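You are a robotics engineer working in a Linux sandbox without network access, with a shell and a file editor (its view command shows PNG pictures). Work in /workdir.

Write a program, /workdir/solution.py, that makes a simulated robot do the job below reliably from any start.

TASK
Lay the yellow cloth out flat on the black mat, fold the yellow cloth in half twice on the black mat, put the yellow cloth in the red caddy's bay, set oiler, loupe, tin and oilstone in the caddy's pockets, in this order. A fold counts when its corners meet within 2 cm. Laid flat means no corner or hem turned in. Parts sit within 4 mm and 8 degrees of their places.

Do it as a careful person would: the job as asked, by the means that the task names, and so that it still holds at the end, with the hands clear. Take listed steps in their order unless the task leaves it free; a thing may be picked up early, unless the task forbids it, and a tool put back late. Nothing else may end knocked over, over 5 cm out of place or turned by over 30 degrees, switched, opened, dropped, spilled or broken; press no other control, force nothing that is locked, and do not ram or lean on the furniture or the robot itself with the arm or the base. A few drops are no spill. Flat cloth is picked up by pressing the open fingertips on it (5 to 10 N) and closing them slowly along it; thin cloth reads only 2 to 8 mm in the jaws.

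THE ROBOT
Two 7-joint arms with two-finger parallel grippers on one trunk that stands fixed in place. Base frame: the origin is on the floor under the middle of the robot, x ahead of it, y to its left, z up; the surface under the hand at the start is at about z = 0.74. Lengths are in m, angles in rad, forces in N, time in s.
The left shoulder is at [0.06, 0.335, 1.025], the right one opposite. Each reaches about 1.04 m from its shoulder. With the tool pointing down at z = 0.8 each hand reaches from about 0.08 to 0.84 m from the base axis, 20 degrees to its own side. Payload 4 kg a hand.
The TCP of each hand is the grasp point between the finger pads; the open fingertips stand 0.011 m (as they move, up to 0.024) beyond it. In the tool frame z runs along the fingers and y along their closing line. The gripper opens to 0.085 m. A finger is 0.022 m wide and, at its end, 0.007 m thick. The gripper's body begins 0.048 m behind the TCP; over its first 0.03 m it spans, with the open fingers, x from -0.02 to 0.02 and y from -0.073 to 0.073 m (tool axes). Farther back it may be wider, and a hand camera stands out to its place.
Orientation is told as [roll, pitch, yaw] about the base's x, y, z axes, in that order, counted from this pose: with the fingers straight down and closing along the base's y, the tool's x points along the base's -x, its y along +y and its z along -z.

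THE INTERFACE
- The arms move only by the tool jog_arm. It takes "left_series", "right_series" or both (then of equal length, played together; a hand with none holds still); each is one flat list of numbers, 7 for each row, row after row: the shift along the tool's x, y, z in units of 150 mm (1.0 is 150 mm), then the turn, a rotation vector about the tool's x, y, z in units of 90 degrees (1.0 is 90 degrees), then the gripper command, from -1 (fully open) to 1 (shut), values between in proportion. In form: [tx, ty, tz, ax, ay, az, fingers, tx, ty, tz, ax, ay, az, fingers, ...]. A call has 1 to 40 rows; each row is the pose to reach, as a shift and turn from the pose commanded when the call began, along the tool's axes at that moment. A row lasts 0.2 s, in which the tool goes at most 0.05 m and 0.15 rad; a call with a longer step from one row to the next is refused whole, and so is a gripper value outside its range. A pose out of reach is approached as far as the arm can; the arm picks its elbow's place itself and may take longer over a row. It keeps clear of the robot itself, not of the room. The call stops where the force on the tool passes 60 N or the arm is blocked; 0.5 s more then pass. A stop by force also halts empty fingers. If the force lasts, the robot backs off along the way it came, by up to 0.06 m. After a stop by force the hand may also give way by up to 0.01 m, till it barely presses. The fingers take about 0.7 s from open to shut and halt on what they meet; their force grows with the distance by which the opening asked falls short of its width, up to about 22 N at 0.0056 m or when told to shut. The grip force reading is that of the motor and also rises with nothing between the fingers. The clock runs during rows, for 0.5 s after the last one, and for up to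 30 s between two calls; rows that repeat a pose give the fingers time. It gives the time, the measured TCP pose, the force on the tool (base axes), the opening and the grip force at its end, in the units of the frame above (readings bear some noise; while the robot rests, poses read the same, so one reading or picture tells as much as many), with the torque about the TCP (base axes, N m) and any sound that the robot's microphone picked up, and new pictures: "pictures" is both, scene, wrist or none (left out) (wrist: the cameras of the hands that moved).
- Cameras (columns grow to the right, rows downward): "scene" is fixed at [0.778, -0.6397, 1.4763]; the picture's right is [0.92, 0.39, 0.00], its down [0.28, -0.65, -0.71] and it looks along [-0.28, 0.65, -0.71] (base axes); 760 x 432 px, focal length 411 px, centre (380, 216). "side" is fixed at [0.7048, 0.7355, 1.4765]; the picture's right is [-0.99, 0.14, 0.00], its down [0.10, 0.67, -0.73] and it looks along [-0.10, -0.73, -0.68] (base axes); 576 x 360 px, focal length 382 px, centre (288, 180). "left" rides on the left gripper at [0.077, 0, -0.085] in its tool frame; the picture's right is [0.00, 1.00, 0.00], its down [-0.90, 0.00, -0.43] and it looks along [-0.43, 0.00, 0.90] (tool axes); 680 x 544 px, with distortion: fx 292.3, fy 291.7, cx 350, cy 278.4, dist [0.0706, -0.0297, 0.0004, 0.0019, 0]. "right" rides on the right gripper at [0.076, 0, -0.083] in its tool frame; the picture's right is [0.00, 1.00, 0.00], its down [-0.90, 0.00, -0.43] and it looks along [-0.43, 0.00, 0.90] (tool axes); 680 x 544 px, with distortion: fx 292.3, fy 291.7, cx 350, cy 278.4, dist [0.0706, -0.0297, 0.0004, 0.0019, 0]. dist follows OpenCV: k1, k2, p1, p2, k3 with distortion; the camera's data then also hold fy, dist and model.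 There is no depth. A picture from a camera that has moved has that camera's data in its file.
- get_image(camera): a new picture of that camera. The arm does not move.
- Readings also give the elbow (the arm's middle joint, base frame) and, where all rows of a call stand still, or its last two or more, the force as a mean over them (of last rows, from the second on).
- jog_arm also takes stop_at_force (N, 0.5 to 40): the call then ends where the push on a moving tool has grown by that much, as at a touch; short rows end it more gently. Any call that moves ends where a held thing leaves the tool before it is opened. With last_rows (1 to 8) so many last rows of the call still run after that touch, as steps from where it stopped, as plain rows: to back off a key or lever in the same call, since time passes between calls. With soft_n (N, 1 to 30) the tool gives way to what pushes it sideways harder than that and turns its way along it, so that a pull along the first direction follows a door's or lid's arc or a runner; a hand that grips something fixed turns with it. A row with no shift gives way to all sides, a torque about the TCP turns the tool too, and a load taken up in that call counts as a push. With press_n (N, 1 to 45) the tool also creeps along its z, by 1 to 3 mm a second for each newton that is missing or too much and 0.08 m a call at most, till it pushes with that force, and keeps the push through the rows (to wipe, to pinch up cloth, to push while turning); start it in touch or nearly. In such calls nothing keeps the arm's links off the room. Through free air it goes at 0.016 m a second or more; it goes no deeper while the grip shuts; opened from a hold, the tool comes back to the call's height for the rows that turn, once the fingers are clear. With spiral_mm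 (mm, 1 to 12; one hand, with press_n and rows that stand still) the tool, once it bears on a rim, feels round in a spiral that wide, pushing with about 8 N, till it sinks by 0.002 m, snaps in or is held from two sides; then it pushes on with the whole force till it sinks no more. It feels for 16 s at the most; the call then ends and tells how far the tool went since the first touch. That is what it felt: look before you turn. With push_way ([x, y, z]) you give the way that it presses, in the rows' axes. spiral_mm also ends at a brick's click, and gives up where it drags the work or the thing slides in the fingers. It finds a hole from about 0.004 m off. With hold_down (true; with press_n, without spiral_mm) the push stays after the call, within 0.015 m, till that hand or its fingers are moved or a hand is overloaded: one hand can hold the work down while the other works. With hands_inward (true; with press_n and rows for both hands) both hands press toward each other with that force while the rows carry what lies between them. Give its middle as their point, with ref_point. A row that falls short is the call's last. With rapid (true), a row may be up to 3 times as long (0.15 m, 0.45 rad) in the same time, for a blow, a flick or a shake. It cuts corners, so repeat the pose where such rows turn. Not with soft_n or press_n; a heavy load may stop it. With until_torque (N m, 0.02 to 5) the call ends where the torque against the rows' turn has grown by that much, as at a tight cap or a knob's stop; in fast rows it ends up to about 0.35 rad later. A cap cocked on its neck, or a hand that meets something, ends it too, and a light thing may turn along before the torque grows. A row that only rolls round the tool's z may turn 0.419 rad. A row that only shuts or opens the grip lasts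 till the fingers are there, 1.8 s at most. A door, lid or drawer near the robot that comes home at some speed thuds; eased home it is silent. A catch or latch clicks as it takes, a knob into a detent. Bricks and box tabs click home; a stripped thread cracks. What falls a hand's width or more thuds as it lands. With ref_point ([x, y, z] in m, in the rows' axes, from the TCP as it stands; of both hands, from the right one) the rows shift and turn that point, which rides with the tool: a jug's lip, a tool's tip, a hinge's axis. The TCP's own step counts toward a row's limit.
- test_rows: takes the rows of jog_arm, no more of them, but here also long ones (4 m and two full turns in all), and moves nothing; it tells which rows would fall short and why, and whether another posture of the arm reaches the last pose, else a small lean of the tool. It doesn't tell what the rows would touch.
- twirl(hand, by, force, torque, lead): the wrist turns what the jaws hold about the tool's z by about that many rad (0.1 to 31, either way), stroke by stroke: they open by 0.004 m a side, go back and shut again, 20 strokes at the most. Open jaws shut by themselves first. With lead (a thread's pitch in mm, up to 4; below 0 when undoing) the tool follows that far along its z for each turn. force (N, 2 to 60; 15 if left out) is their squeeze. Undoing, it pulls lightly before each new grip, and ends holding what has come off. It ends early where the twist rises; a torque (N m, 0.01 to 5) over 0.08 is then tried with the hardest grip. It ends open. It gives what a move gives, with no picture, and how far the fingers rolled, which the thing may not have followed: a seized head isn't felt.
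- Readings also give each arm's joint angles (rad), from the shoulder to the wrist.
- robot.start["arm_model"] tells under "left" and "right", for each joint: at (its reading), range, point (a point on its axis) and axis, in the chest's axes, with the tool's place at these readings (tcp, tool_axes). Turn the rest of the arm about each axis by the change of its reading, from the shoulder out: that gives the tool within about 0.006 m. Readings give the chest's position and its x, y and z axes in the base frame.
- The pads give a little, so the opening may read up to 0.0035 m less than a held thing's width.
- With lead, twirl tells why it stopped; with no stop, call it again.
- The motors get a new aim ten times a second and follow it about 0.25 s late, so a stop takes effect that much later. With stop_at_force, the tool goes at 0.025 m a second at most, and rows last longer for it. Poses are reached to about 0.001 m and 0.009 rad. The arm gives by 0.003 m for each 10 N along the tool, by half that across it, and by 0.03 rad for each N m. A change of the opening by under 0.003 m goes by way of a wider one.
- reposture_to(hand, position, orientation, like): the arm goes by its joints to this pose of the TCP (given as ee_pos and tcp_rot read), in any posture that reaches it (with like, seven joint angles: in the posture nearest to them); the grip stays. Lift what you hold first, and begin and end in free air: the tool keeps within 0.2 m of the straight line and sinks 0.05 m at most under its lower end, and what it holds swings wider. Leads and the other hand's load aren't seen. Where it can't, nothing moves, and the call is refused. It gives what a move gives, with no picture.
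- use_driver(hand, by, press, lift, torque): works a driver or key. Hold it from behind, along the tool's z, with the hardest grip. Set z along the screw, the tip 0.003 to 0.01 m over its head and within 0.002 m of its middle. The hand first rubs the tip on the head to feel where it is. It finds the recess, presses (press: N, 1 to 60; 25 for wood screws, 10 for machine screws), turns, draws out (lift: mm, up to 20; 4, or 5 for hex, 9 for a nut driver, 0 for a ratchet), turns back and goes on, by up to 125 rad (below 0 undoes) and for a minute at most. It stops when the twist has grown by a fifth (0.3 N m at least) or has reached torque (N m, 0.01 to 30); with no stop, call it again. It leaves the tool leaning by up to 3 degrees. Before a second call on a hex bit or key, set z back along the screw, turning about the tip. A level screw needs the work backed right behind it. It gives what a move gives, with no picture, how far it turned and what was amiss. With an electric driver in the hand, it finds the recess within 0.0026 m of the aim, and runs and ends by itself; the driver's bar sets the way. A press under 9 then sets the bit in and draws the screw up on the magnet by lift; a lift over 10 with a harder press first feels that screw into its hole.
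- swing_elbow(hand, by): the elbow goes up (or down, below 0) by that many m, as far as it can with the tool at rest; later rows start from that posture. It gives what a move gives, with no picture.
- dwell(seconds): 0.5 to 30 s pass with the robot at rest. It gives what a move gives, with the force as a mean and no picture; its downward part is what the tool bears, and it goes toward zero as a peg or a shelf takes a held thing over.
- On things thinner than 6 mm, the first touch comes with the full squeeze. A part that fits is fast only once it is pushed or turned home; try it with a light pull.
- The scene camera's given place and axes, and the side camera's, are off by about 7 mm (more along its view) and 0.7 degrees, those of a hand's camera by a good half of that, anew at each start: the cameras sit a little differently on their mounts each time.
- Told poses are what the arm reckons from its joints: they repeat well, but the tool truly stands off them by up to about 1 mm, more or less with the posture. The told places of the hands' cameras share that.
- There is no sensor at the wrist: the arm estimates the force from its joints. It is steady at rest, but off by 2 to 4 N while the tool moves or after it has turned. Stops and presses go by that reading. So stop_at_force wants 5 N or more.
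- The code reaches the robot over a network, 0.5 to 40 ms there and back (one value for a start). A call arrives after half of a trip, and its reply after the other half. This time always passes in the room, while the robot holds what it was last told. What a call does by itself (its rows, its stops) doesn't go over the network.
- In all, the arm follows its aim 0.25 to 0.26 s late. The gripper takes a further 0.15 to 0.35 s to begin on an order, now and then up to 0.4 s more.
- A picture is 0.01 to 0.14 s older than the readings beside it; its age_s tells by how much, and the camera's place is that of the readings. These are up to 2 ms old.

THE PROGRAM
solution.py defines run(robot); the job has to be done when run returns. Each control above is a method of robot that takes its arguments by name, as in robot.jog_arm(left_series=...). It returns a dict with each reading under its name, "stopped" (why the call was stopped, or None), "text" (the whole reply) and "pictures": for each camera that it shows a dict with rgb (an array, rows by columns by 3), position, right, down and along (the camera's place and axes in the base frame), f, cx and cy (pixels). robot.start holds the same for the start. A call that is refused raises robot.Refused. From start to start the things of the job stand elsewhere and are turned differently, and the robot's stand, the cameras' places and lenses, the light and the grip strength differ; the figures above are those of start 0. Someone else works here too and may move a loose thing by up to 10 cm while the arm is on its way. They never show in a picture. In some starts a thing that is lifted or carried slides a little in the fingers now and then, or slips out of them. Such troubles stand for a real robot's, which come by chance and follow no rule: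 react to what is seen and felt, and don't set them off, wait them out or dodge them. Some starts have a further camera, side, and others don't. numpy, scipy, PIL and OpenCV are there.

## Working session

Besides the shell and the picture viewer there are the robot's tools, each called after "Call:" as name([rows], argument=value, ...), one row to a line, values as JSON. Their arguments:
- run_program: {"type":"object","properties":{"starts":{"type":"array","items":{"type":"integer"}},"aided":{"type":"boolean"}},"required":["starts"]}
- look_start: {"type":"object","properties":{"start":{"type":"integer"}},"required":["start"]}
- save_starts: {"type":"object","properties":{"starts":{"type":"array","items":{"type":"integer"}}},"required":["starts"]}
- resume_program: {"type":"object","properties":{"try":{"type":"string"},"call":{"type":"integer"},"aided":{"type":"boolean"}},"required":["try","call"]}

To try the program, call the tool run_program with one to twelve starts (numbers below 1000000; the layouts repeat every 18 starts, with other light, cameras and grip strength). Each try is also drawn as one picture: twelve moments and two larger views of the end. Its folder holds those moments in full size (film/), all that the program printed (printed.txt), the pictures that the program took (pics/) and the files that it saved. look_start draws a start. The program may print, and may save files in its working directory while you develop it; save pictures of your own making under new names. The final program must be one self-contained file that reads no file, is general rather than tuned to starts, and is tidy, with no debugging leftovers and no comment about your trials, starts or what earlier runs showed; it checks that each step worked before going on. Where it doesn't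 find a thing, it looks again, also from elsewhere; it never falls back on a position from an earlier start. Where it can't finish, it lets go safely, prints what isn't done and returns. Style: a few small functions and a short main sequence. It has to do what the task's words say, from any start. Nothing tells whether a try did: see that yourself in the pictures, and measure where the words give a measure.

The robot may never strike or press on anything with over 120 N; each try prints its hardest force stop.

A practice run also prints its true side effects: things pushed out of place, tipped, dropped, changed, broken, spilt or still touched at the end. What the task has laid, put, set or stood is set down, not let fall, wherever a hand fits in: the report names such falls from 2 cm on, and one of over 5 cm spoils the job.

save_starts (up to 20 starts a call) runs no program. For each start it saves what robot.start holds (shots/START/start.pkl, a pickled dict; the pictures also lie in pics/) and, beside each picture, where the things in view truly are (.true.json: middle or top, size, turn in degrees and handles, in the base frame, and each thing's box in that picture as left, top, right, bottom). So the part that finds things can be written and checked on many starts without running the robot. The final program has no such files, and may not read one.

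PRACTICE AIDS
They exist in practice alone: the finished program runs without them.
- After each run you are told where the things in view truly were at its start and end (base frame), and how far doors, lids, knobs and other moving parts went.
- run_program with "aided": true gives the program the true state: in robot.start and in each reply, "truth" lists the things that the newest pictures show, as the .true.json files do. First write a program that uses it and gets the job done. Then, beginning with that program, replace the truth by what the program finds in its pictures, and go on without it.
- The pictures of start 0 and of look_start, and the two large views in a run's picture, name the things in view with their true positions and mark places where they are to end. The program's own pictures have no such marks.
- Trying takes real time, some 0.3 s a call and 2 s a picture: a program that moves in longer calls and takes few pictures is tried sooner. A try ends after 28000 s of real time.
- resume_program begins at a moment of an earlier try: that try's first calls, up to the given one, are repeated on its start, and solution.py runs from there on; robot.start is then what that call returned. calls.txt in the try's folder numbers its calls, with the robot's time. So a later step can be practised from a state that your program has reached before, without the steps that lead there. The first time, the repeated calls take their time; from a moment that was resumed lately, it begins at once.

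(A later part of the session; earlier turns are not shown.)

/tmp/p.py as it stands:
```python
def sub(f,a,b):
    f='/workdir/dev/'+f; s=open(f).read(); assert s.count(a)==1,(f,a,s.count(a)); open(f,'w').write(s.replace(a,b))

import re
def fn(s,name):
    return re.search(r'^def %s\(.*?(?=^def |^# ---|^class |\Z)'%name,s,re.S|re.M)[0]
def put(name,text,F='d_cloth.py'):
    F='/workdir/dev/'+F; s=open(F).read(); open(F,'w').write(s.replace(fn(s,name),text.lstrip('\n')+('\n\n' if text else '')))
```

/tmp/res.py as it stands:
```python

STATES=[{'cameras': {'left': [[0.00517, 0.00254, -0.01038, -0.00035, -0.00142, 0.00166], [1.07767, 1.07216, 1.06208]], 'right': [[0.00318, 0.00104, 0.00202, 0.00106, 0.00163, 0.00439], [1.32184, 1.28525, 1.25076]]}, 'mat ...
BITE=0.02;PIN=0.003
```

```bash
cd /workdir; sed -n '1,460p' dev/d_cloth.py
```

```text
# ---------------------------------------------------------------- seeing the cloth

def resampled(outline, step=0.002):
    closed = ndimage.gaussian_filter1d(outline, 1.5, axis=0, mode="wrap")
    closed = np.vstack([closed, closed[:1]])
    run = np.concatenate([[0], np.cumsum(np.linalg.norm(np.diff(closed, axis=0), axis=1))])
    ticks = np.arange(0, run[-1], step)
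    return np.stack([np.interp(ticks, run, closed[:, k]) for k in (0, 1)], 1)


def spot_cloth(view):
    """The outline of the broadest yellow patch, a point every 2 mm, or None."""
    plan = Plan(view.ground(view.centre, MAT_Z)[0], 0.45, MAT_Z + 0.002, 0.001)
    mask = np.uint8(view.sample(plan.points, view.mask(YELLOW)) > 0.5)
    broad = cv2.distanceTransform(mask, cv2.DIST_L2, 3) * plan.step
    if broad.max() < 0.016:
        return None
    labels = cv2.connectedComponents(mask)[1]
    outline = resampled(plan.outlines(labels == labels.flat[broad.argmax()])[0])
    LAST[:] = [view, outline]  #DBG
    return outline


def openness(outline):
    return area(outline) / HEMS.prod()


def depth_in(outline, point):
    return cv2.pointPolygonTest(np.float32(outline), tuple(map(float, point)), True)


def on_mat(mat, outline, margin=0.004):
    return np.abs(to_frame(mat, outline)).max() < MAT_SIDE / 2 - margin


def corners_of(outline):
    """The four corners of a roughly oblong outline: near right, far right, far left, near left."""
    frame = box_of(outline)[0]
    local = to_frame([*frame[:2], wrap(frame[2], np.pi / 2)], outline)
    return outline[np.argmax(local @ SQUARE.T, axis=0)]


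def box_corners(outline):
    frame, sides = box_of(outline)
    return corners_of(from_frame(frame, SQUARE * sides / 2))


def hem_corners(outline):
    """Where the hems of a nearly open cloth point to, and how far its corners stay short of that."""
    corners = []
    for seen in corners_of(outline):
        points = at_height(np.roll(outline, -np.linalg.norm(outline - seen, axis=1).argmin(), 0), 1.0)
        x, y, scale = np.cross(np.cross(points[22], points[50]), np.cross(points[-22], points[-50]))
        corners.append((x / scale, y / scale) if scale > 0.0015 else seen)
    return np.array(corners), np.array([-depth_in(outline, corner) for corner in corners]).clip(0)


def sides_of(outline):
    """The distances from corner to corner: right, far, left and near side."""
    corners = corners_of(outline)
    return np.linalg.norm(corners - np.roll(corners, -1, 0), axis=1)


def lies_flat(mat, outline):
    """Whether the whole cloth shows, each hem at its full length."""
    short = min(np.max(np.tile(hems, 2) - sides_of(outline)) for hems in (HEMS, HEMS[::-1]))
    dbg("FLAT?", round(openness(outline), 3), sides_of(outline).round(3), on_mat(mat, outline))  #DBG
    return on_mat(mat, outline) and openness(outline) > 0.97 and short < 0.009


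class Tip:
    """A point of the cloth's outline, with the outline's inner angle there and the way inward."""

    def __init__(self, outline, index, arm=8):
        self.outline, self.index, self.point = outline, index, outline[index]
        start = bearing(outline[(index + arm) % len(outline)] - self.point)
        self.angle = (bearing(outline[index - arm] - self.point) - start) % (2 * np.pi)
        self.inward, self.depth = start + self.angle / 2, 0.008


def tips_of(outline, widest=2.4):
    """The outline's tips; two that lie close together are approached askew, so that a pinch takes only one."""
    tips = [Tip(outline, index) for index in range(len(outline))]
    least = ndimage.minimum_filter1d([tip.angle for tip in tips], 17, mode="wrap")
    tips = [tip for tip, angle in zip(tips, least) if tip.angle == angle < widest]
    for first, second in zip(tips, tips[1:] + tips[:1]):
        close = np.linalg.norm(first.point - second.point) < 0.042
        if close and depth_in(outline, (first.point + second.point) / 2) < -0.003:
            first.inward, second.inward = first.inward - 0.6, second.inward + 0.6
            first.depth = second.depth = 0.004
    return tips


def hem_doubt(first, second):
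    """How little the outline from one tip on to the next looks like a whole hem with two clean corners."""
    run = np.roll(first.outline, -first.index, 0)[:(second.index - first.index) % len(first.outline)]
    chord = second.point - first.point
    bulge, length = (run - first.point) @ leftward(unit(chord)), 0.002 * len(run)
    misfit = max(HEMS[0] - (length + np.linalg.norm(chord)) / 2, 0) / 0.025 + max(length + 0.004 - HEMS[1], 0) / 0.008
    skew = sum(max((tip.angle - 1.75) / 0.3, (1.5 - tip.angle) / 0.6, 0) ** 2 for tip in (first, second))
    return misfit ** 2 + (bulge.min() / 0.015) ** 2 + (bulge.max() / 0.025) ** 2 + skew


def pairs_to_try(outline, held):
    """Pairs of tips to lift the cloth by, best first: likely hems, then tips that lie far apart."""
    ranked, opened = [], openness(outline) > 0.6
    for first, second in itertools.permutations(tips_of(outline), 2):
        length = np.linalg.norm(first.point - second.point)
        again = sum(any(np.linalg.norm(tip.point - xy) < 0.06 for xy in held) for tip in (first, second))
        doubt = hem_doubt(first, second) + (2 * again if opened else 20 * (again == 2) + 5 * (len(held) == 1))
        if doubt < (40 if opened else 9):
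            ranked.append((doubt - 40, True, (first, second)))
        if first.angle < second.angle and length > 0.19:
            ranked.append((20 - 30 * length + 20 * (again == 2) + max(first.angle, 1.7) + max(second.angle, 1.7), False, (first, second)))
    return sorted(ranked, key=lambda entry: entry[0])


# ---------------------------------------------------------------- handling the cloth

# The cloth is lifted to `hang` plus `over`, turned by `turn`, and drawn down over `run` along `way` to `end`.
Lay = namedtuple("Lay", "end way run hang turn over", defaults=[0.0])


def finger_reach(gap):
    """How far the fingertips stand beyond the TCP."""
    return 0.025 - 2.4 * max(gap - 0.012, 0) ** 2


def tips_at(p):
    return p[:3] + finger_reach(p[6]) * tool_axes(p)[:, 2]


def regapped(p, gap):
    """The pose with another gap and the fingertips as far out as before."""
    place = tips_at(p) - finger_reach(gap) * tool_axes(p)[:, 2]
    return pose(place, place[2], p[3], gap, p[4:6])


def tips_pose(xy, z, heading, gap, lean):
    """The pose with the fingertips at xy and their lowest edge at z."""
    p = pose(xy, z, heading, gap, lean)
    axes = tool_axes(p)
    p[:3] -= finger_reach(gap) * axes[:, 2]
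    p[2] += np.abs(axes[2, :2]) @ [0.011, 0.007 + gap / 2]
    return p


def on_tips(hand, xy, z, heading, gap, way=None, lean=(0.0, 0.0)):
    """The same, with as much added lean, outward or along `way`, as reach requires."""
    way = direction(outward(hand, xy)) if way is None else way
    for more in np.arange(0, 1.5, 0.02):
        p = tips_pose(xy, z, heading, gap, lean + more * way)
        if reachable(hand, p):
            break
    return p


def level_pinch(hand, xy, heading, gap, turn=0.0, lean=(0.0, 0.0)):
    """A pose with both fingertips level on the cloth, the wrist free to turn on by `turn`."""
    out = outward(hand, xy)
    twist = wrap(heading - out, np.pi)
    way = direction(out + twist)
    p = on_tips(hand, xy, MAT_Z, out + wrap(twist + turn / 2, np.pi) - turn / 2, gap, way, lean)
    return on_tips(hand, xy + unit(p[4:6]) * min(0.04 * np.linalg.norm(p[4:6]), 0.008), MAT_Z, p[3], gap, way, lean)


def tip_pinch(hand, tip, deeper=0.0, turn=0.0, gap=PINCH_GAP):
    """A pose with a finger on either side of a tip, turned off that as little as reach allows."""
    out, spot = outward(hand, tip.point), tip.point + (tip.depth + deeper) * direction(tip.inward)
    for heading in out + wrap(tip.inward - out, np.pi) * np.linspace(1, 0, 11):
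        p = level_pinch(hand, spot, heading, gap + 2 * deeper, turn)
        if np.linalg.norm(p[4:6]) < 0.55:
            break
    return p


def feasible(stations, obstacles):
    """Whether the hands can take each of these sets of poses, clear of each other and of the things about."""
    for poses in stations:
        for hand, p in poses.items():
            too_flat = p[2] < MAT_Z + 0.05 and np.linalg.norm(p[4:6]) > MAX_LEAN
            if too_flat or not reachable(hand, p) or stretch(hand, p) < ARM_FOLDED or clearance(body(hand, p), obstacles) < 0.002:
                return False
        if len(poses) == 2 and arms_apart(poses) < 0.008:
            return False
    return True


def arranged(wishes, obstacles):
    """Poses for both hands' (xy, z, heading, gap, lean), leaned off that as little as reach and room allow."""
    def poses(more, least_gap):
        return {hand: tips_pose(xy, z, heading, max(gap, least_gap), lean + extra)
                for (hand, (xy, z, heading, gap, lean)), extra in zip(wishes.items(), more.reshape(2, 2))}

    def slack(more):
        opened = poses(more, PINCH_GAP)
        reach = [ARM_REACH - 0.002 - stretch(hand, p) for hand, p in opened.items()]
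        room = [clearance(body(hand, p), obstacles) - 0.005 for hand, p in opened.items()]
        return 10 * np.array([arms_apart(opened) - 0.01, *reach, *room])

    best = minimize(lambda more: more @ more, np.zeros(4), constraints={"type": "ineq", "fun": slack},
                    method="SLSQP", options={"maxiter": 25, "ftol": 1e-4})
    return poses(best.x, 0.0)


def carry(rig, stations, **options):
    return rig.move({hand: [poses[hand] for poses in stations] for hand in stations[0]}, **options)


def raised(poses, dz, gap=None):
    return {hand: changed(p, dz=dz, gap=gap) if dz < 0.04 else leaned(hand, changed(p, dz=dz, gap=gap))
            for hand, p in poses.items()}


def middle_of(poses):
    return np.mean([tips_at(p)[:2] for p in poses.values()], axis=0)


def moved(poses, place, turn, height):
    """The poses shifted and turned as one, so that the middle of their fingertips is at this place."""
    return {hand: on_tips(hand, from_frame([*place, turn], tips_at(p)[:2] - middle_of(poses)),
                          MAT_Z + height, p[3] + turn, p[6]) for hand, p in poses.items()}


def lay_stations(poses, lay):
    """The way up until the cloth hangs free, and the slanting way down that draws it out."""
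    start, top = lay.end - lay.run * lay.way, lay.hang + lay.over
    up = [moved(poses, middle_of(poses), 0, part * top) for part in (0.5, 1)]
    up += [moved(poses, start + part * (middle_of(poses) - start), (1 - part) * lay.turn, top) for part in (0.5, 0)]
    down = [moved(poses, start + part * lay.run * lay.way, lay.turn, height * lay.hang + 0.003)
            for part, height in ((0, 1), (0.33, 0.76), (0.9, 0.1), (1, 0))]
    return up, down


def holding(rig, hands):
    return [hand for hand in hands if 0.0005 < rig.gap(hand) < 0.016]


def touch_down(rig, poses):
    """Bring the open fingertips down to the cloth; false if they meet something or do not get there."""
    rig.travel({**{other(hand): aside(other(hand), p) for hand, p in poses.items()}, **raised(poses, 0.12)})
    carry(rig, [raised(poses, 0.055)], speed=0.12)
    free = carry(rig, [raised(poses, dz) for dz in (0.03, 0.006)], stop_at_force=10)
    return free and all(rig.is_at(hand, p) for hand, p in poses.items())


def downward(rig, hands):
    """Straight down, in the tools' axes."""
    return unit(-sum(tool_axes(rig.pose(hand))[2] for hand in hands)).tolist()


def shut_along(rig, poses, drift):
    """Press the fingertips down and shut them slowly; false if cloth that springs off a finger cuts that short."""
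    rows, count = {}, int(max(map(rig.gap, poses)) / 0.0035) + 2
    for hand, p in poses.items():
        p = changed(p, rig.pose(hand)[2] - regapped(p, rig.gap(hand))[2])
        rows[hand] = [changed(regapped(p, gap), shift=np.multiply(drift, (p[6] - gap) / 2))
                      for gap in np.pad(np.linspace(rig.gap(hand), 0, count), 2, "edge")]
    return rig.play(rows, press_n=9, push_way=downward(rig, poses))


def rise(rig, hands, *heights, gap=None, **options):
    return carry(rig, [raised(rig.poses(hands), dz, gap) for dz in heights], **options)


def pinch(bench, poses, drift=(0, 0)):
    """Press the open fingertips on the cloth, shut them along it and lift a little; true if all hands hold it.

    With a `drift`, the finger on that side stays where it is.
    """
    rig = bench.rig
    if touch_down(rig, poses) and any(shut_along(rig, poses, drift) for _ in range(12)) and holding(rig, poses) == list(poses):
        rise(rig, poses, 0.022, gap=0, speed=0.04)
        if holding(rig, poses) == list(poses):
            return True
    dbg("PINCH FAILED")  #DBG
    let_go(bench, poses)
    return False


def let_go(bench, hands, gap=PINCH_GAP):
    """Open and rise, leaving the cloth behind; gives the places of the fingertips."""
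    rig, poses = bench.rig, bench.rig.poses(hands)
    shut = {hand: rig.gap(hand) for hand in hands if rig.grip[hand] == 0}
    gap = max([gap] + [thickness + 0.008 for thickness in shut.values()])
    carry(rig, [raised(poses, 0, gap)])
    top = raised(poses, 0.12)
    if len(top) == 2 and arms_apart(top) < 0.005:
        top = arranged({hand: (tips_at(p), tips_at(p)[2], p[3], gap, poses[hand][4:6]) for hand, p in top.items()}, bench.obstacles())
    carry(rig, [raised(poses, 0.015, gap), raised(poses, 0.035, gap), raised(top, 0, gap)])
    for hand, thickness in shut.items():
        if thickness < 2 * EMPTY and clings(rig, hand):
            dbg("SLIP SNAG")  #DBG
            return trail(bench, hand)
    return [tips_at(p)[:2] for p in poses.values()]


def clings(rig, hand):
    """Whether cloth stays at the open fingertips, however high they go."""
    for dz in (0.13, 0.13, 0):
        view, tips = rig.picture(hand), tips_at(rig.pose(hand))
        share = view.sample(Plan(tips, 0.025, tips[2] - 0.01, 0.005).points, view.mask(YELLOW)).mean()
        dbg("CLINGS?", hand, share)  #DBG
        if share < 0.2:
            return False
        rig.travel({**raised(rig.poses([hand]), dz), other(hand): aside(other(hand), tips)})
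    return True


def lay_out(bench, hands, stations, speed):
    """Lay the held cloth down and let go; a hand that is left holding it alone trails it over the mat."""
    rig, (up, down) = bench.rig, stations
    if not (carry(rig, up, speed=speed, hold=2) and carry(rig, down, speed=speed)):
        dbg("SLIP", rig.state["stopped"])  #DBG
        if len(hands) == 2 and len(holding(rig, hands)) == 1:
            return trail(bench, *holding(rig, hands))
    return let_go(bench, hands)


def side_of(mat):
    """1 if the mat lies to the left, else -1."""
    return 1 if nearest_hand(mat) == "left" else -1


def trail(bench, hand):
    """Let the cloth hang from one hand and lay it down along the mat's diagonal."""
    rig, mat = bench.rig, bench.mat
    way = direction(mat[2] + side_of(mat) * np.pi / 4)
    way, run = (way, 0.44) if hand == nearest_hand(mat) else (-way, 0.25)
    end, p = mat[:2] + 0.17 * way, rig.pose(hand)
    rig.go(other(hand), max((aside(other(hand), xy) for xy in (p, end, end - run * way)), key=lambda q: abs(q[1])))
    return lay_out(bench, [hand], lay_stations({hand: p}, Lay(end, way, run, 0.39, outward(hand, end) - p[3], 0.12)), 0.21)


def give_up(bench, hands):
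    """End a fold that has gone wrong, by trailing the cloth over the mat with a hand that still holds it."""
    dbg("SLIP give up", bench.rig.state["stopped"], [bench.rig.gap(hand) for hand in HANDS])  #DBG
    keep = holding(bench.rig, hands)[:1]
    let_go(bench, [hand for hand in hands if hand not in keep])
    if keep:
        trail(bench, *keep)
    bench.cloth = bench.mat[:2]


# ---------------------------------------------------------------- spreading

def plan_drape(bench, tips, is_hem, deeper):
    """Pinch poses at two tips and the lay that is to follow, or None if the hands cannot do it."""
    mat, plans = bench.mat, []
    for left, right in (tips, tips[::-1]):
        line = left.point - right.point
        if is_hem:
            body_beyond = (left.outline.mean(0) - right.point) @ leftward(line) < 0
            # A cloth that dragging has not made flat is laid with its other face up.
            body_beyond ^= openness(left.outline) > (0.95 if body_beyond else 0.74)
            way, run = direction(mat[2]) * (-1 if body_beyond else 1), 0.35
            end = from_frame(mat, [-0.17 if body_beyond else 0.135, bench.lane])
        else:
            way, run = direction(mat[2] - side_of(mat) * np.pi / 4), 0.29
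            end = mat[:2] + 0.03 * way
        across = bearing(leftward(way)) % np.pi
        poses = {hand: tip_pinch(hand, tip, deeper, wrap(across - bearing(line))) for hand, tip in zip(HANDS, (left, right))}
        lay = Lay(end, way, run, 0.315, wrap(across - bearing(tips_at(poses["left"]) - tips_at(poses["right"]))))
        if abs(lay.turn) < 2.2 and feasible(sum(lay_stations(poses, lay), [poses, raised(poses, 0.12)]), bench.obstacles()):
            plans.append((max(np.linalg.norm(p[4:6]) for p in poses.values()) + 0.1 * abs(lay.turn), poses, lay))
    return min(plans, key=lambda plan: plan[0])[1:] if plans else None


def drape(bench, outline, held, deeper):
    """Let the cloth hang between both hands and lay it out; gives where they let go, None without a fit pair of tips."""
    rig = bench.rig
    for cost, is_hem, tips in pairs_to_try(outline, held)[:10]:
        plan = plan_drape(bench, tips, is_hem, deeper)
        dbg("PAIR", round(cost, 2), is_hem, [(np.round(t.point, 3).tolist(), round(t.angle, 2)) for t in tips], plan is not None)  #DBG
        if plan:
            poses, lay = plan
            dbg_cloth(f"{'hem' if is_hem else 'far'} {cost + 40 * is_hem:.1f}", bench, poses)  #DBG
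            return lay_out(bench, HANDS, lay_stations(rig.poses(), lay), 0.18) if pinch(bench, poses) else []
    return None


def shake_out(bench, outline, held, misses):
    """Pinch an outlying tip and trail the cloth over the mat by it; gives where the hand let go."""
    away, plans = np.mean(held or outline, axis=0), []
    for hand in (nearest_hand(bench.mat), other(nearest_hand(bench.mat))):
        for tip in sorted(tips_of(outline, np.pi), key=lambda tip: 0.04 * tip.angle - np.linalg.norm(tip.point - away)):
            poses = {hand: tip_pinch(hand, tip, 0.004 * (misses % 3))}
            if feasible([poses], bench.obstacles() + [0, 0, 0, 0.008]):
                plans.append(poses)
    if not plans:
        raise Failure("no hand can get at the cloth")
    poses = plans[misses % len(plans)]
    dbg_cloth("one", bench, poses)  #DBG
    return trail(bench, *poses) if pinch(bench, poses) else []


def smooth(bench, outline, way):
    """Draw the cloth over the mat by its near (-1) or far (1) corners, which pulls the wrinkles out.

    If one of them is turned in, it is first slid out over the mat's side and back: the edge peels out what is tucked under.
    """
    def station(shift):
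        return {hand: on_tips(hand, spot + shift, MAT_Z, outward(hand, spot), 0.02) for hand, spot in zip(HANDS, spots)}

    rig, mat, pair = bench.rig, bench.mat, [3, 0] if way < 0 else [2, 1]
    (ideal, lacks), seen = (values[pair] for values in hem_corners(outline)), corners_of(outline)[pair]
    side, plans = 1 - 2 * lacks.argmax(), [(seen, 0.026, 0.0)]
    if openness(outline) > 0.88 and lacks.max() > 0.009:
        over = min(1.4 * lacks.max() + 0.012, 0.05)
        plans.insert(0, (ideal, over + 0.02, side * (MAT_SIDE / 2 + over) - to_frame(mat, ideal[lacks.argmax()])[1]))
    for (corners, inset, swerve), reach in itertools.product(plans, (-0.158, -0.145, -0.13) if way < 0 else (0.15, 0.13, 0.11)):
        angle = bearing(corners[0] - corners[1]) - np.pi / 2
        spots = [from_frame([*corner, angle], [-0.026 * way, inward * inset]) for corner, inward in zip(corners, (-1, 1))]
        poses = station(0)
        ends = moved(poses, from_frame(mat, [reach, bench.lane]), mat[2] - angle, 0.0)
        halfway = moved(poses, (middle_of(poses) + middle_of(ends)) / 2, (mat[2] - angle) / 2, 0.0)
        stations = [station(swerve * leftward(direction(mat[2]))), poses, halfway, ends]
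        if feasible(stations, bench.obstacles()):
            dbg_cloth(f"{'wipe' if swerve else 'drag'} {way}", bench, poses)  #DBG
            if touch_down(rig, poses):
                carry(rig, [raised(poses, -0.0005)], speed=0.02, hold=1)
                carry(rig, [raised(poses, -0.0005) for poses in stations], speed=0.05)
            rise(rig, HANDS, 0.02, 0.12)
            return


def iron(bench, hand, corner, way, span, height):
    """Hold the cloth down with one fingertip, `span` inside a corner, while the other strokes that corner out along `way`."""
    stroke = [{hand: changed(level_pinch(hand, corner - (span - gap / 2) * way, bearing(way) + np.pi / 2, gap, lean=0.05 * way), height)}
              for gap in np.linspace(0, span, int(span / 0.004))]
    for poses in stroke:
        poses[hand][3] = stroke[0][hand][3]
    if feasible(stroke, bench.obstacles()):
        if touch_down(bench.rig, stroke[0]):
            carry(bench.rig, stroke[:1] + stroke, speed=0.03, hold=2)
        rise(bench.rig, [hand], 0.02, 0.12)


def square_on(mat, outline):
    return abs(wrap(box_of(outline)[0][2] - mat[2], np.pi / 2)) < 0.3


def touch_up(bench, outline):
    """Pull a nearly open cloth smooth, ending on the mat's near part, and stroke its corners flat; gives its outline."""
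    mat, flaws = bench.mat, []
    while openness(outline) > 0.72 and square_on(mat, outline) and (len(flaws) < 2 or flaws[-1] < flaws[-2] - 0.008):
        for way in (1, -1) if to_frame(mat, bench.cloth)[0] < -0.005 else (-1, 1, -1):
            if openness(outline) > 0.72 and square_on(mat, outline) and not (way > 0 and lies_flat(mat, outline)):
                smooth(bench, outline, way)
                outline = bench.see_cloth()
        if openness(outline) > 0.97 and not lies_flat(mat, outline):
            corners, lacks = hem_corners(outline)
            corner, hand = corners[lacks.argmax()], "left" if lacks.argmax() > 1 else "right"
            dbg_cloth(f"iron {lacks.argmax()}", bench)  #DBG
            iron(bench, hand, corner, unit(corner - corners.mean(0)), min(2 * lacks.max() + 0.03, FULL_GAP), -0.0005)
            outline = bench.see_cloth()
        if openness(outline) < 0.93 or lies_flat(mat, outline):
            break
```

```bash
cd /workdir; python3 - <<'E'
exec(open('/tmp/p.py').read())
s=open('dev_bak8/d_cloth.py').read()
for n in ('crease_grip','tow','stow'):
    print(fn(s,n))
E
cat dev/f_main.py dev/e44.py dev/e37.py dev/dbg.py
```

```text
def crease_grip(hand, slant, xy, height, inward, gap=0.0):
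    """A pose with one finger under the crease and the other over it, at xy."""
    lean = slant * (0.7 - 0.2 * abs(np.sin(inward)))
    return on_tips(hand, xy - 0.38 * gap * direction(inward), MAT_Z + height, inward - np.pi / 2, gap, lean=lean * direction(inward))



def tow(bench, outline, crease, slant, height):
    """Grip the middle of the last crease, the side nearest to `crease`, and draw the cloth into the bay; gives where it let go."""
    rig, hand, corners = bench.rig, nearest_hand(bench.caddy), full_corners(outline)[0]
    middle = min((corners + np.roll(corners, 1, 0)) / 2, key=lambda xy: np.linalg.norm(xy - crease))
    inward = bearing(corners.mean(0) - middle)
    spot = middle + (0.016 - depth_in(outline, middle)) * direction(inward)
    dbg_cloth("stow", bench, {hand: crease_grip(hand, slant, spot, 0.001, inward)})  #DBG
    closing = [crease_grip(hand, slant, spot, height, inward, gap) for gap in np.linspace(0.045, 0, 16)]
    if touch_down(rig, {hand: closing[0]}):
        rig.go(hand, *closing, speed=0.03, hold=3)
    dbg_note(rig, f"gripped {rig.gap(hand)}"); dbg_snap(rig, hand, tips_at(rig.pose(hand)), 130)  #DBG
    if holding(rig, [hand]) and rig.gap(hand) > 3 * EMPTY:
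        rig.go(hand, *[crease_grip(hand, slant, *place) for place in tow_route(bench.caddy, spot, inward)], speed=0.08)
    dbg_note(rig, f"towed {rig.gap(hand)}"); dbg_snap(rig, hand, tips_at(rig.pose(hand)), 130)  #DBG
    p = rig.pose(hand)
    bench.cloth = tips_at(p)[:2] + 0.06 * direction(p[3] + np.pi / 2)
    release(rig, hand, 0.02)
    return tips_at(p)[:2]



def stow(bench):
    """Put the folded cloth in the bay; false if it is not, or does not stay, well folded."""
    crease = bench.cloth - 0.08 * direction(bench.mat[2])
    for slant, height in ((1, 0.001), (1, -0.001), (0.5, -0.001), (0.2, -0.001), (1, 0.0), (0.5, 0.0)):
        bench.find_caddy()
        outline = bench.see_cloth()
        if not is_packet(outline) or in_bay(bench.caddy, outline):
            dbg_cloth("end", bench)  #DBG
            return is_packet(outline)
        crease = tow(bench, outline, crease, slant, height)
    return False





# ---------------------------------------------------------------- the job

def stand_back(rig):
    """Set down whatever is still held and take the hands clear."""
    for hand in HANDS:
        if rig.grip[hand] == 0 and rig.gap(hand) > EMPTY:
            rig.go(hand, changed(rig.pose(hand), MAT_Z + 0.015 - tips_at(rig.pose(hand))[2]), stop_at_force=6)
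        if rig.pose(hand)[2] < 0.88:
            release(rig, hand, min(rig.gap(hand) + 0.008, FULL_GAP))
    rig.travel({hand: rest_pose(hand) for hand in HANDS})


@guarded  #DBG
def run(robot):
    rig = Rig(robot)
    dbg_truth(robot.start); _N[0] = 0  #DBG
    undone = ["cloth"] + [part.name for part in PARTS]
    try:
        bench = Bench(rig)
        dbg_bench(bench)  #DBG
        put_cloth_away(bench)
        undone.remove("cloth")
        for part in PARTS:
            set_part(bench, part)
            undone.remove(part.name)
            dbg("DONE", part.name[:4])  #DBG
    except (Failure, robot.Refused) as error:
        dbg("Failure", error, __import__("traceback").format_exc())  #DBG
        print(f"Stopped: {error}. Not put away: {', '.join(undone)}.")
    try:
        stand_back(rig)
    except (Failure, robot.Refused) as error:
        print(f"The hands could not be taken back: {error}.")

def stand_back(bench):
    rig = bench.rig
    low = [hand for hand in HANDS if rig.pose(hand)[2] < 0.85]
    if low:
        let_go(bench, low)
    rig.travel({hand: rest_pose(hand) for hand in HANDS})

@guarded
def run(robot):
    rig = Rig(robot)
    dbg_truth(robot.start); _N[0] = 0
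    bench = Bench(rig); dbg_bench(bench)
    while rig.state["time"] < CAP - 250:
        put_cloth_away(bench); dbg("DONE", "OK")

@guarded
def run(robot):
    bench = resumed(robot); rig = bench.rig
    outline = bench.see_cloth()
    if openness(outline) < 0.4 or halve(bench, outline) and fold_over(bench):
        stow(bench)

import time as _time, pickle as _pickle
_T0 = _time.time(); TRUTH = {}; LAST = []; _N = [0, 0]
def dbg(*a):
    with open("log.txt", "a") as f: print(*a, file=f)
def dbg_truth(reply):
    _N[0] += 1
    for t in reply.get("truth") or []: TRUTH[t["name"]] = t
def dbg_call(rig, rows, first, options):
    s = rig.state; dbg_truth(s)
    out = f"  #{_N[0]} t={s['time']:.1f} real={_time.time()-_T0:.0f} {options or ''}"
    for h, poses in rows.items():
        goal = poses[first:first + 40][-1]; p = rig.pose(h)
        miss = np.linalg.norm(goal[:3] - p[:3])
        out += f" | {h[0]} {np.round(p[:6], 3).tolist()} gap={s[h+'_finger_gap']} F={s[h+'_ft_force']}"
        if miss > 0.012 and not options: out += f" MISS {miss:.3f} q={s[h+'_joint angles']}"
    extra = [l for l in s["text"].split("\n") if not l.startswith(("left", "right", "chest", "time"))]
    dbg(out, *extra)
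    if s["time"] > globals().get("CAP", 1e9): raise TimeoutError("cap")
def dbg_cloth(tag, bench, poses={}):
    view, outline = LAST; mid = box_of(outline)[0][:2]
    half = 0.25 if openness(outline) > 0.31 or tag[:3] in ("one", "far", "hem") else 0.125
    plan = Plan(bench.mat[:2] - [0.02, 0] if on_mat(bench.mat, mid) and half > 0.2 else mid, half, MAT_Z + 0.002, half / 220)
    im = np.ascontiguousarray(view.sample(plan.points).clip(0, 255).astype(np.uint8)[..., ::-1])
    px = lambda p: tuple(int(round(v)) for v in (np.asarray(p[:2]) - plan.origin) / plan.step)
    c = TRUTH.get("yellow cloth")
    if c:
        k = np.array(c["own_corners"])
        for q, col in zip(k, ((0, 0, 255), (0, 255, 0), (255, 0, 255), (255, 255, 0))): cv2.circle(im, px(view.ground(view.pixels(q), MAT_Z + 0.002)[0]), 5, col, 2)
        dbg("CLOTH", tag, c["own_corners"], c["lies_open"], c["top_z"], "hems", np.linalg.norm((k - np.roll(k, -1, 0))[:, :2], axis=1).round(3).tolist(), "spread", np.linalg.norm((k[:, None] - k)[..., :2], axis=2).max().round(3), f"#{_N[0]}")
    else: dbg("CLOTH", tag, "[[]]", round(openness(outline), 2), f"#{_N[0]}")
    for p in poses.values():
        for s in (1, -1): cv2.line(im, *[px(from_frame([*tips_at(p)[:2], p[3]], [x, s * (p[6] / 2 + 0.003)])) for x in (-0.011, 0.011)], (255, 60, 0), 2)
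    im = np.ascontiguousarray(im.transpose(1, 0, 2)[::-1, ::-1])
    cv2.putText(im, f"{tag} #{_N[0]} a={openness(outline):.3f}", (4, im.shape[0] - 6), 0, 0.7, (255, 255, 255), 2)
    _N[1] += 1
    cv2.imwrite(f"d{_N[1]:02d}.jpg", im)
    _pickle.dump(dict(tag=tag, call=_N[0], outline=outline, mat=bench.mat, truth=c, poses=poses, parts={p.name: f for p, f in bench.parts.items()}), open(f"d{_N[1]:02d}.pkl", "wb"))

def dbg_held(tag, x=None):
    c = TRUTH.get("yellow cloth")
    dbg("HELD", tag, x is not None and np.round(np.array(x) * 1000).astype(int).tolist(), c and np.round((np.array(c["own_corners"]) - [0, 0, MAT_Z]) * 1000).astype(int).tolist())

def guarded(main):
    def run(robot):
        try: main(robot)
        except Exception:
            import traceback; dbg("EXC", traceback.format_exc())
    return run

def resumed(robot):
    rig = Rig(robot); dbg_truth(robot.start); eye = rig.picture("scene").eye
    STATE = min(globals()["STATES"], key=lambda s: np.linalg.norm(eye - s["eye"])); _N[0] = STATE["call"] + 1
    rig.cameras = {h: (np.array(m), np.array(g)) for h, (m, g) in STATE["cameras"].items()}
    bench = Bench.__new__(Bench); bench.rig = rig; bench.mat = np.array(STATE["mat"]); bench.caddy = np.array(STATE["caddy"]); bench.parts = {p: np.array(STATE["parts"][p.name]) for p in PARTS if p.name in STATE["parts"]}; bench.cloth = np.array(STATE["cloth"]); dbg_bench(bench)
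    return bench

def dbg_bench(bench):
    dbg("STATE", dict(cameras={h: [np.round(x, 5).tolist() for x in c] for h, c in bench.rig.cameras.items()}, mat=bench.mat.round(5).tolist(), caddy=bench.caddy.round(5).tolist()))

TRUE_NAME = {"oiler": "small oiler", "loupe": "black loupe", "tin": "marking blue tin", "oilstone": "orange oilstone"}
def dbg_part(tag, part, frame, oversize, share, view):
    t = TRUTH.get(TRUE_NAME[part.name])
    dbg(tag, part.name, f"#{_N[0]}", frame.round(4).tolist(), "err", t and np.round((frame[:2] - t["centre"][:2]) * 1000, 1).tolist(), t and t["foot_top_z"], t and t["tilt"], "over", round(oversize * 1000, 1), "share", round(float(share), 2))

def dbg_note(rig, tag):
    rig.picture("scene"); dbg_held(tag, [tips_at(p) - [0, 0, MAT_Z] for p in rig.poses().values()])

def dbg_snap(rig, hand, xyz, r=110):
    v = rig.picture(hand); u = np.clip(v.pixels(np.array(xyz)).astype(int), r, [680 - r, 544 - r]); _N[1] += 1
    cv2.imwrite(f"c{_N[1]:02d}.jpg", v.rgb[u[1] - r:u[1] + r, u[0] - r:u[0] + r, ::-1].clip(0, 255).astype(np.uint8), [1, 95])
```

```bash
cd /workdir; cp -r dev dev_bak10; python3 dev/lay3.py 114 | cut -c1-220; cat dev/res.py dev/lay3.py
```

```text
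54#111 L275
54#146 L276 n 7,-1 f 3,6 ~0.29
   over -4,12 5,6 3,5 <13/16> | c 5,11 8,6 3,5 <12/13>~9 g<13>
   BAY  0,10 3,4 3,3 <10/11>~10
   BAY  -14,23 3,4 4,3 <27/29>
   BAY  -26,40 3,6 4,4 <48/48>~49
54#314 L278 n -9,19 f -7,6 ~0.8
   over -54,-38 -9,2 -7,5 <66/66> | c -54,-38 -9,2 -7,5 <66/66>~51 | c -46,-27 12,-4 -4,6 <62/63>~2
55#142 L288 n -2,1 f -2,0 ~0.44
   over -15,-2 5,-7 -2,2 <21/23> | c -8,-1 7,-6 -2,3 <16/18>~17 g<15>
   BAY  -16,0 1,-11 1,-1 <20/23>~10
56#83 L275 n 12,0 f 10,-13 ~1.59
56#221 L270 n 8,3 f 8,-5 ~1.95
57#107 L274 n 10,-1 f 10,-10 ~1.05
57#232 L272 n 2,0 f -6,-1 ~0.26
59#107 L275
59#142 L276 n 6,0 f 4,3 ~0.95
   over 9,-3 9,-7 4,3 <11/13> | c 9,-3 9,-7 4,3 <11/13>~10 g<12>
   BAY  -22,21 2,-4 2,4 <35/35>~39
   BAY  -10,9 8,-12 3,3 <28/28>~31
   BAY  -3,-3 11,-17 3,3 <22/22>~21
   BAY  -10,4 8,-13 6,2 <25/25>
   BAY  -21,14 1,-7 0,7 <30/31>~15
   BAY  -19,8 1,-8 0,6 <26/26>~2
59#303 L293 n 4,7 f 3,7 ~0.22
   over 1,-2 21,-14 4,2 <25/25> | c 1,-2 21,-14 4,2 <25/25>~54 | c 27,-19 25,-22 5,1 <33/33>~33 | c 28,-16 27,-17 5,1 <32/32>~31 g<35>
60#103 L273 n 11,0 f 8,-13 ~0.56
   over 4,0 6,-8 9,-13 <16/18> | c 9,-2 9,-8 9,-13 <16/16>~2 g<24>
   BAY  -19,23 -2,-8 -1,-11 <38/39>~32
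   BAY  -12,14 0,-12 0,-13 <30/30>~30
   BAY  -7,5 3,-15 2,-16 <23/23>~26
   BAY  -13,14 6,-14 5,-15 <34/35>
   BAY  -23,29 -3,2 -3,0 <37/37>~36
   BAY  -11,16 6,-10 4,-10 <31/32>~33
   BAY  -6,11 9,-13 7,-14 <28/29>~31
   BAY  -6,11 9,-13 8,-13 <28/30>
   BAY  -25,26 -2,-2 -3,-4 <37/38>~39
   BAY  -13,15 6,-14 5,-15 <35/36>~38
   BAY  -5,6 11,-20 8,-20 <31/31>~34
   BAY  -12,13 9,-17 7,-17 <37/38>
60#320 L294 n 1,-4 f -3,5 ~0.47
   over 7,0 14,-3 -1,6 <17/18> | c 7,0 14,-3 -1,6 <17/18>~10 g<19>
62#152 L295 n -8,-1 f -11,18 ~0.13
   over -10,17 6,11 -11,19 <22/23> | c -8,19 5,12 -12,19 <22/23>~17 g<22>
   BAY  -22,19 -1,11 -9,20 <29/30>~13
64#235 L269 n 6,3 f 2,5 ~0.18
   over 8,4 12,3 3,7 <12/17> | c 13,5 15,2 4,7 <15/19>~4 g<12>
   BAY  -23,26 4,0 1,3 <37/38>~39
   BAY  -11,13 11,-14 4,0 <35/35>~36
   BAY  0,0 19,-26 11,-10 <32/34>~35
   BAY  -5,6 15,-18 13,-9 <31/31>
   BAY  -15,12 7,-11 6,-2 <32/32>~34
   BAY  -5,0 9,-13 7,-2 <19/20>~14
66#124 L296 n -4,0 f -7,5 ~0.74
   over 4,6 20,-4 -5,6 <27/27> | c 4,9 21,-3 -5,7 <28/28>~24 | c 5,9 21,-3 -5,7 <28/28>~22 g<28>
   BAY  -29,9 1,2 -6,0 <31/39>~35
   BAY  -29,9 1,2 -6,0 <31/39>~36
   BAY  -29,9 1,2 -6,0 <31/39>~36
   BAY  -34,12 -8,2 -7,0 <36/44>
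   BAY  -23,2 -2,4 -5,4 <23/23>~21
   BAY  -4,1 14,1 -2,4 <18/18>~4
67#68 L273 n 2,-4 f -2,5 ~0.25
   over -10,8 5,-1 -1,2 <17/18> | c -4,9 5,0 -1,3 <13/13>~17 g<13>
   BAY  -26,20 -1,1 -1,3 <33/33>~34
   BAY  -15,9 1,-1 -1,3 <19/20>~21
   BAY  -9,0 5,-8 -1,3 <16/16>~13
67#278 L282 n 0,4 f 1,9 ~0.25
   over 0,6 7,2 -1,10 <11/12> | c 6,5 7,2 -1,9 <11/12>~2 g<15>
   BAY  -29,28 2,3 1,6 <40/40>~41
69#149 L275 n -3,2 f -4,6 ~0.04
   over -6,10 8,5 -4,6 <15/15> | c 3,9 9,5 -4,6 <13/13>~10 g<12>
   BAY  -25,27 5,5 -1,4 <37/38>~39
   BAY  -13,16 11,-4 1,0 <31/32>~32
   BAY  -1,5 13,-6 2,0 <18/18>~21
71#85 L269 n 0,1 f -2,6 ~0.14
   over -2,9 12,-2 0,8 <18/18> | c 5,7 13,-1 0,8 <16/16>~16 g<16>
   BAY  -22,24 3,2 0,6 <33/34>~39
   BAY  -11,12 8,-7 1,4 <27/28>~30
   BAY  0,0 12,-11 2,4 <18/19>~20
   BAY  -11,10 11,-8 4,4 <28/29>
   BAY  -20,19 8,-6 4,5 <38/38>~42
   BAY  -6,4 15,-21 8,-2 <33/33>~23
   BAY  -2,-2 18,-27 10,-6 <32/34>~26
   BAY  -5,4 18,-22 12,-3 <35/35>
   BAY  -27,20 5,-9 2,6 <43/43>~35
   BAY  -17,33 15,2 5,7 <45/45>~48
71#276 L294 n 21,16 f 14,10 ~0.17
   over 14,-11 12,2 9,3 <18/21> | c 14,-11 12,2 9,3 <18/21>~4 g<14>
   BAY  2,-3 9,2 7,2 <9/12>~4
   BAY  -2,2 8,2 6,2 <10/12>
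   BAY  2,2 11,1 9,1 <11/12>~4
   BAY  3,1 13,0 11,0 <13/14>
   BAY  -10,14 11,2 10,2 <24/24>~2
import sys,re,glob,pickle,json,numpy as np
# res.py TRY@CALL[,TRY@CALL...] [lines] : constants for resumed runs -> /tmp/res.py
out=[]
for item in sys.argv[1].split(','):
    name,call=item.split('@'); d=f'/workdir/runs/{name}'; call=int(call)
    eye=json.load(open(sorted(glob.glob(d+'/pics/*_scene.json'))[0]))['position']
    m=re.search(r'^STATE (.*)$',open(d+'/log.txt').read(),re.M) or re.search(r'^STATE=(.*)$',open(d+'/solution.py').read(),re.M)
    S=eval(m[1]); P=min((pickle.load(open(f,'rb')) for f in glob.glob(d+'/d*.pkl')),key=lambda p:abs(p['call']-call))
    S['parts']={k:np.round(v,4).tolist() for k,v in P['parts'].items()}; S['cloth']=((P['outline'].min(0)+P['outline'].max(0))/2).round(3).tolist()
    out.append(dict(S,call=call,eye=eye))
open('/tmp/res.py','w').write(f"\nSTATES={out}\n"+'\n'.join(sys.argv[2:])+'\n')
import sys,glob,re,numpy as np
# lay3.py RUN.. : per attempt: strip errors, then top/2nd/3rd relative to the bottom corner at each stage
sp=lambda K,n=2:np.linalg.norm((K[:,None]-K)[...,:n],axis=2).max()
for r in sys.argv[1:]:
    for d in sorted(glob.glob(f'/workdir/runs/{r}_start*'),key=lambda d:int(d.split('start')[1])):
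        L=open(d+'/log.txt').read(); m=re.search(r'^STATE (.*)$',L,re.M)
        if not m: continue
        mat=np.r_[eval(m[1])['mat'][:2],0]*1000; s=1 if mat[1]>0 else -1; f=lambda v:'%d,%d'%tuple(np.round(v[:2]))
        o=[3,0,2,1]
        for l in L.split('\n'):
            w=l.split(); tag=None
            if l.startswith('CLOTH') and w[1] in('fold1','strip','close') and '[[]]' not in l: K=np.array(eval(re.search(r'\[\[.*?\]\]',l)[0]))*1000-[0,0,743]; tag=w[1]
            elif l.startswith(('HELD over released','HELD grip ')): K=np.array(eval(re.findall(r'\[\[.*?\]\]',l)[1])); tag=w[1]
            elif l.startswith('PACKET'): print(f"~{float(w[-1])*1000:.0f}",end='')
            elif l.startswith('STRIP?'): print(f" ~{w[-1]}",end='')
            if not tag: continue
            K=(K-mat)*[1,s,1]
            if tag=='fold1': o=np.argsort(2*K[:,0]+K[:,1]); print(f"\n{d.split('start')[1]}{w[-1]} L{np.linalg.norm(K[o][2]-K[o][0]):.0f}",end=''); continue
            K=K[o]
            if tag=='strip': print(f" n {f(K[1]-K[0])} f {f(K[3]-K[2])}",end=''); continue
            bay=abs(K[2,1])>230
            if bay: K=np.c_[K[:,1]*s,-K[:,0]*s,K[:,2]]
            print(f"\n   {'BAY' if bay else tag[:4]:4s}"+(f" {f(K[0]-K[2])} {f(K[1]-K[2])} {f(K[3]-K[2])} <{sp(K):.0f}/{sp(K,3):.0f}>"),end='') if tag=='over' or bay else print(f" | {tag[0]} {f(K[0]-K[2])} {f(K[1]-K[2])} {f(K[3]-K[2])} <{sp(K):.0f}/{sp(K,3):.0f}>" if tag=='close' else f" g<{sp(K):.0f}>",end='')
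print()
```

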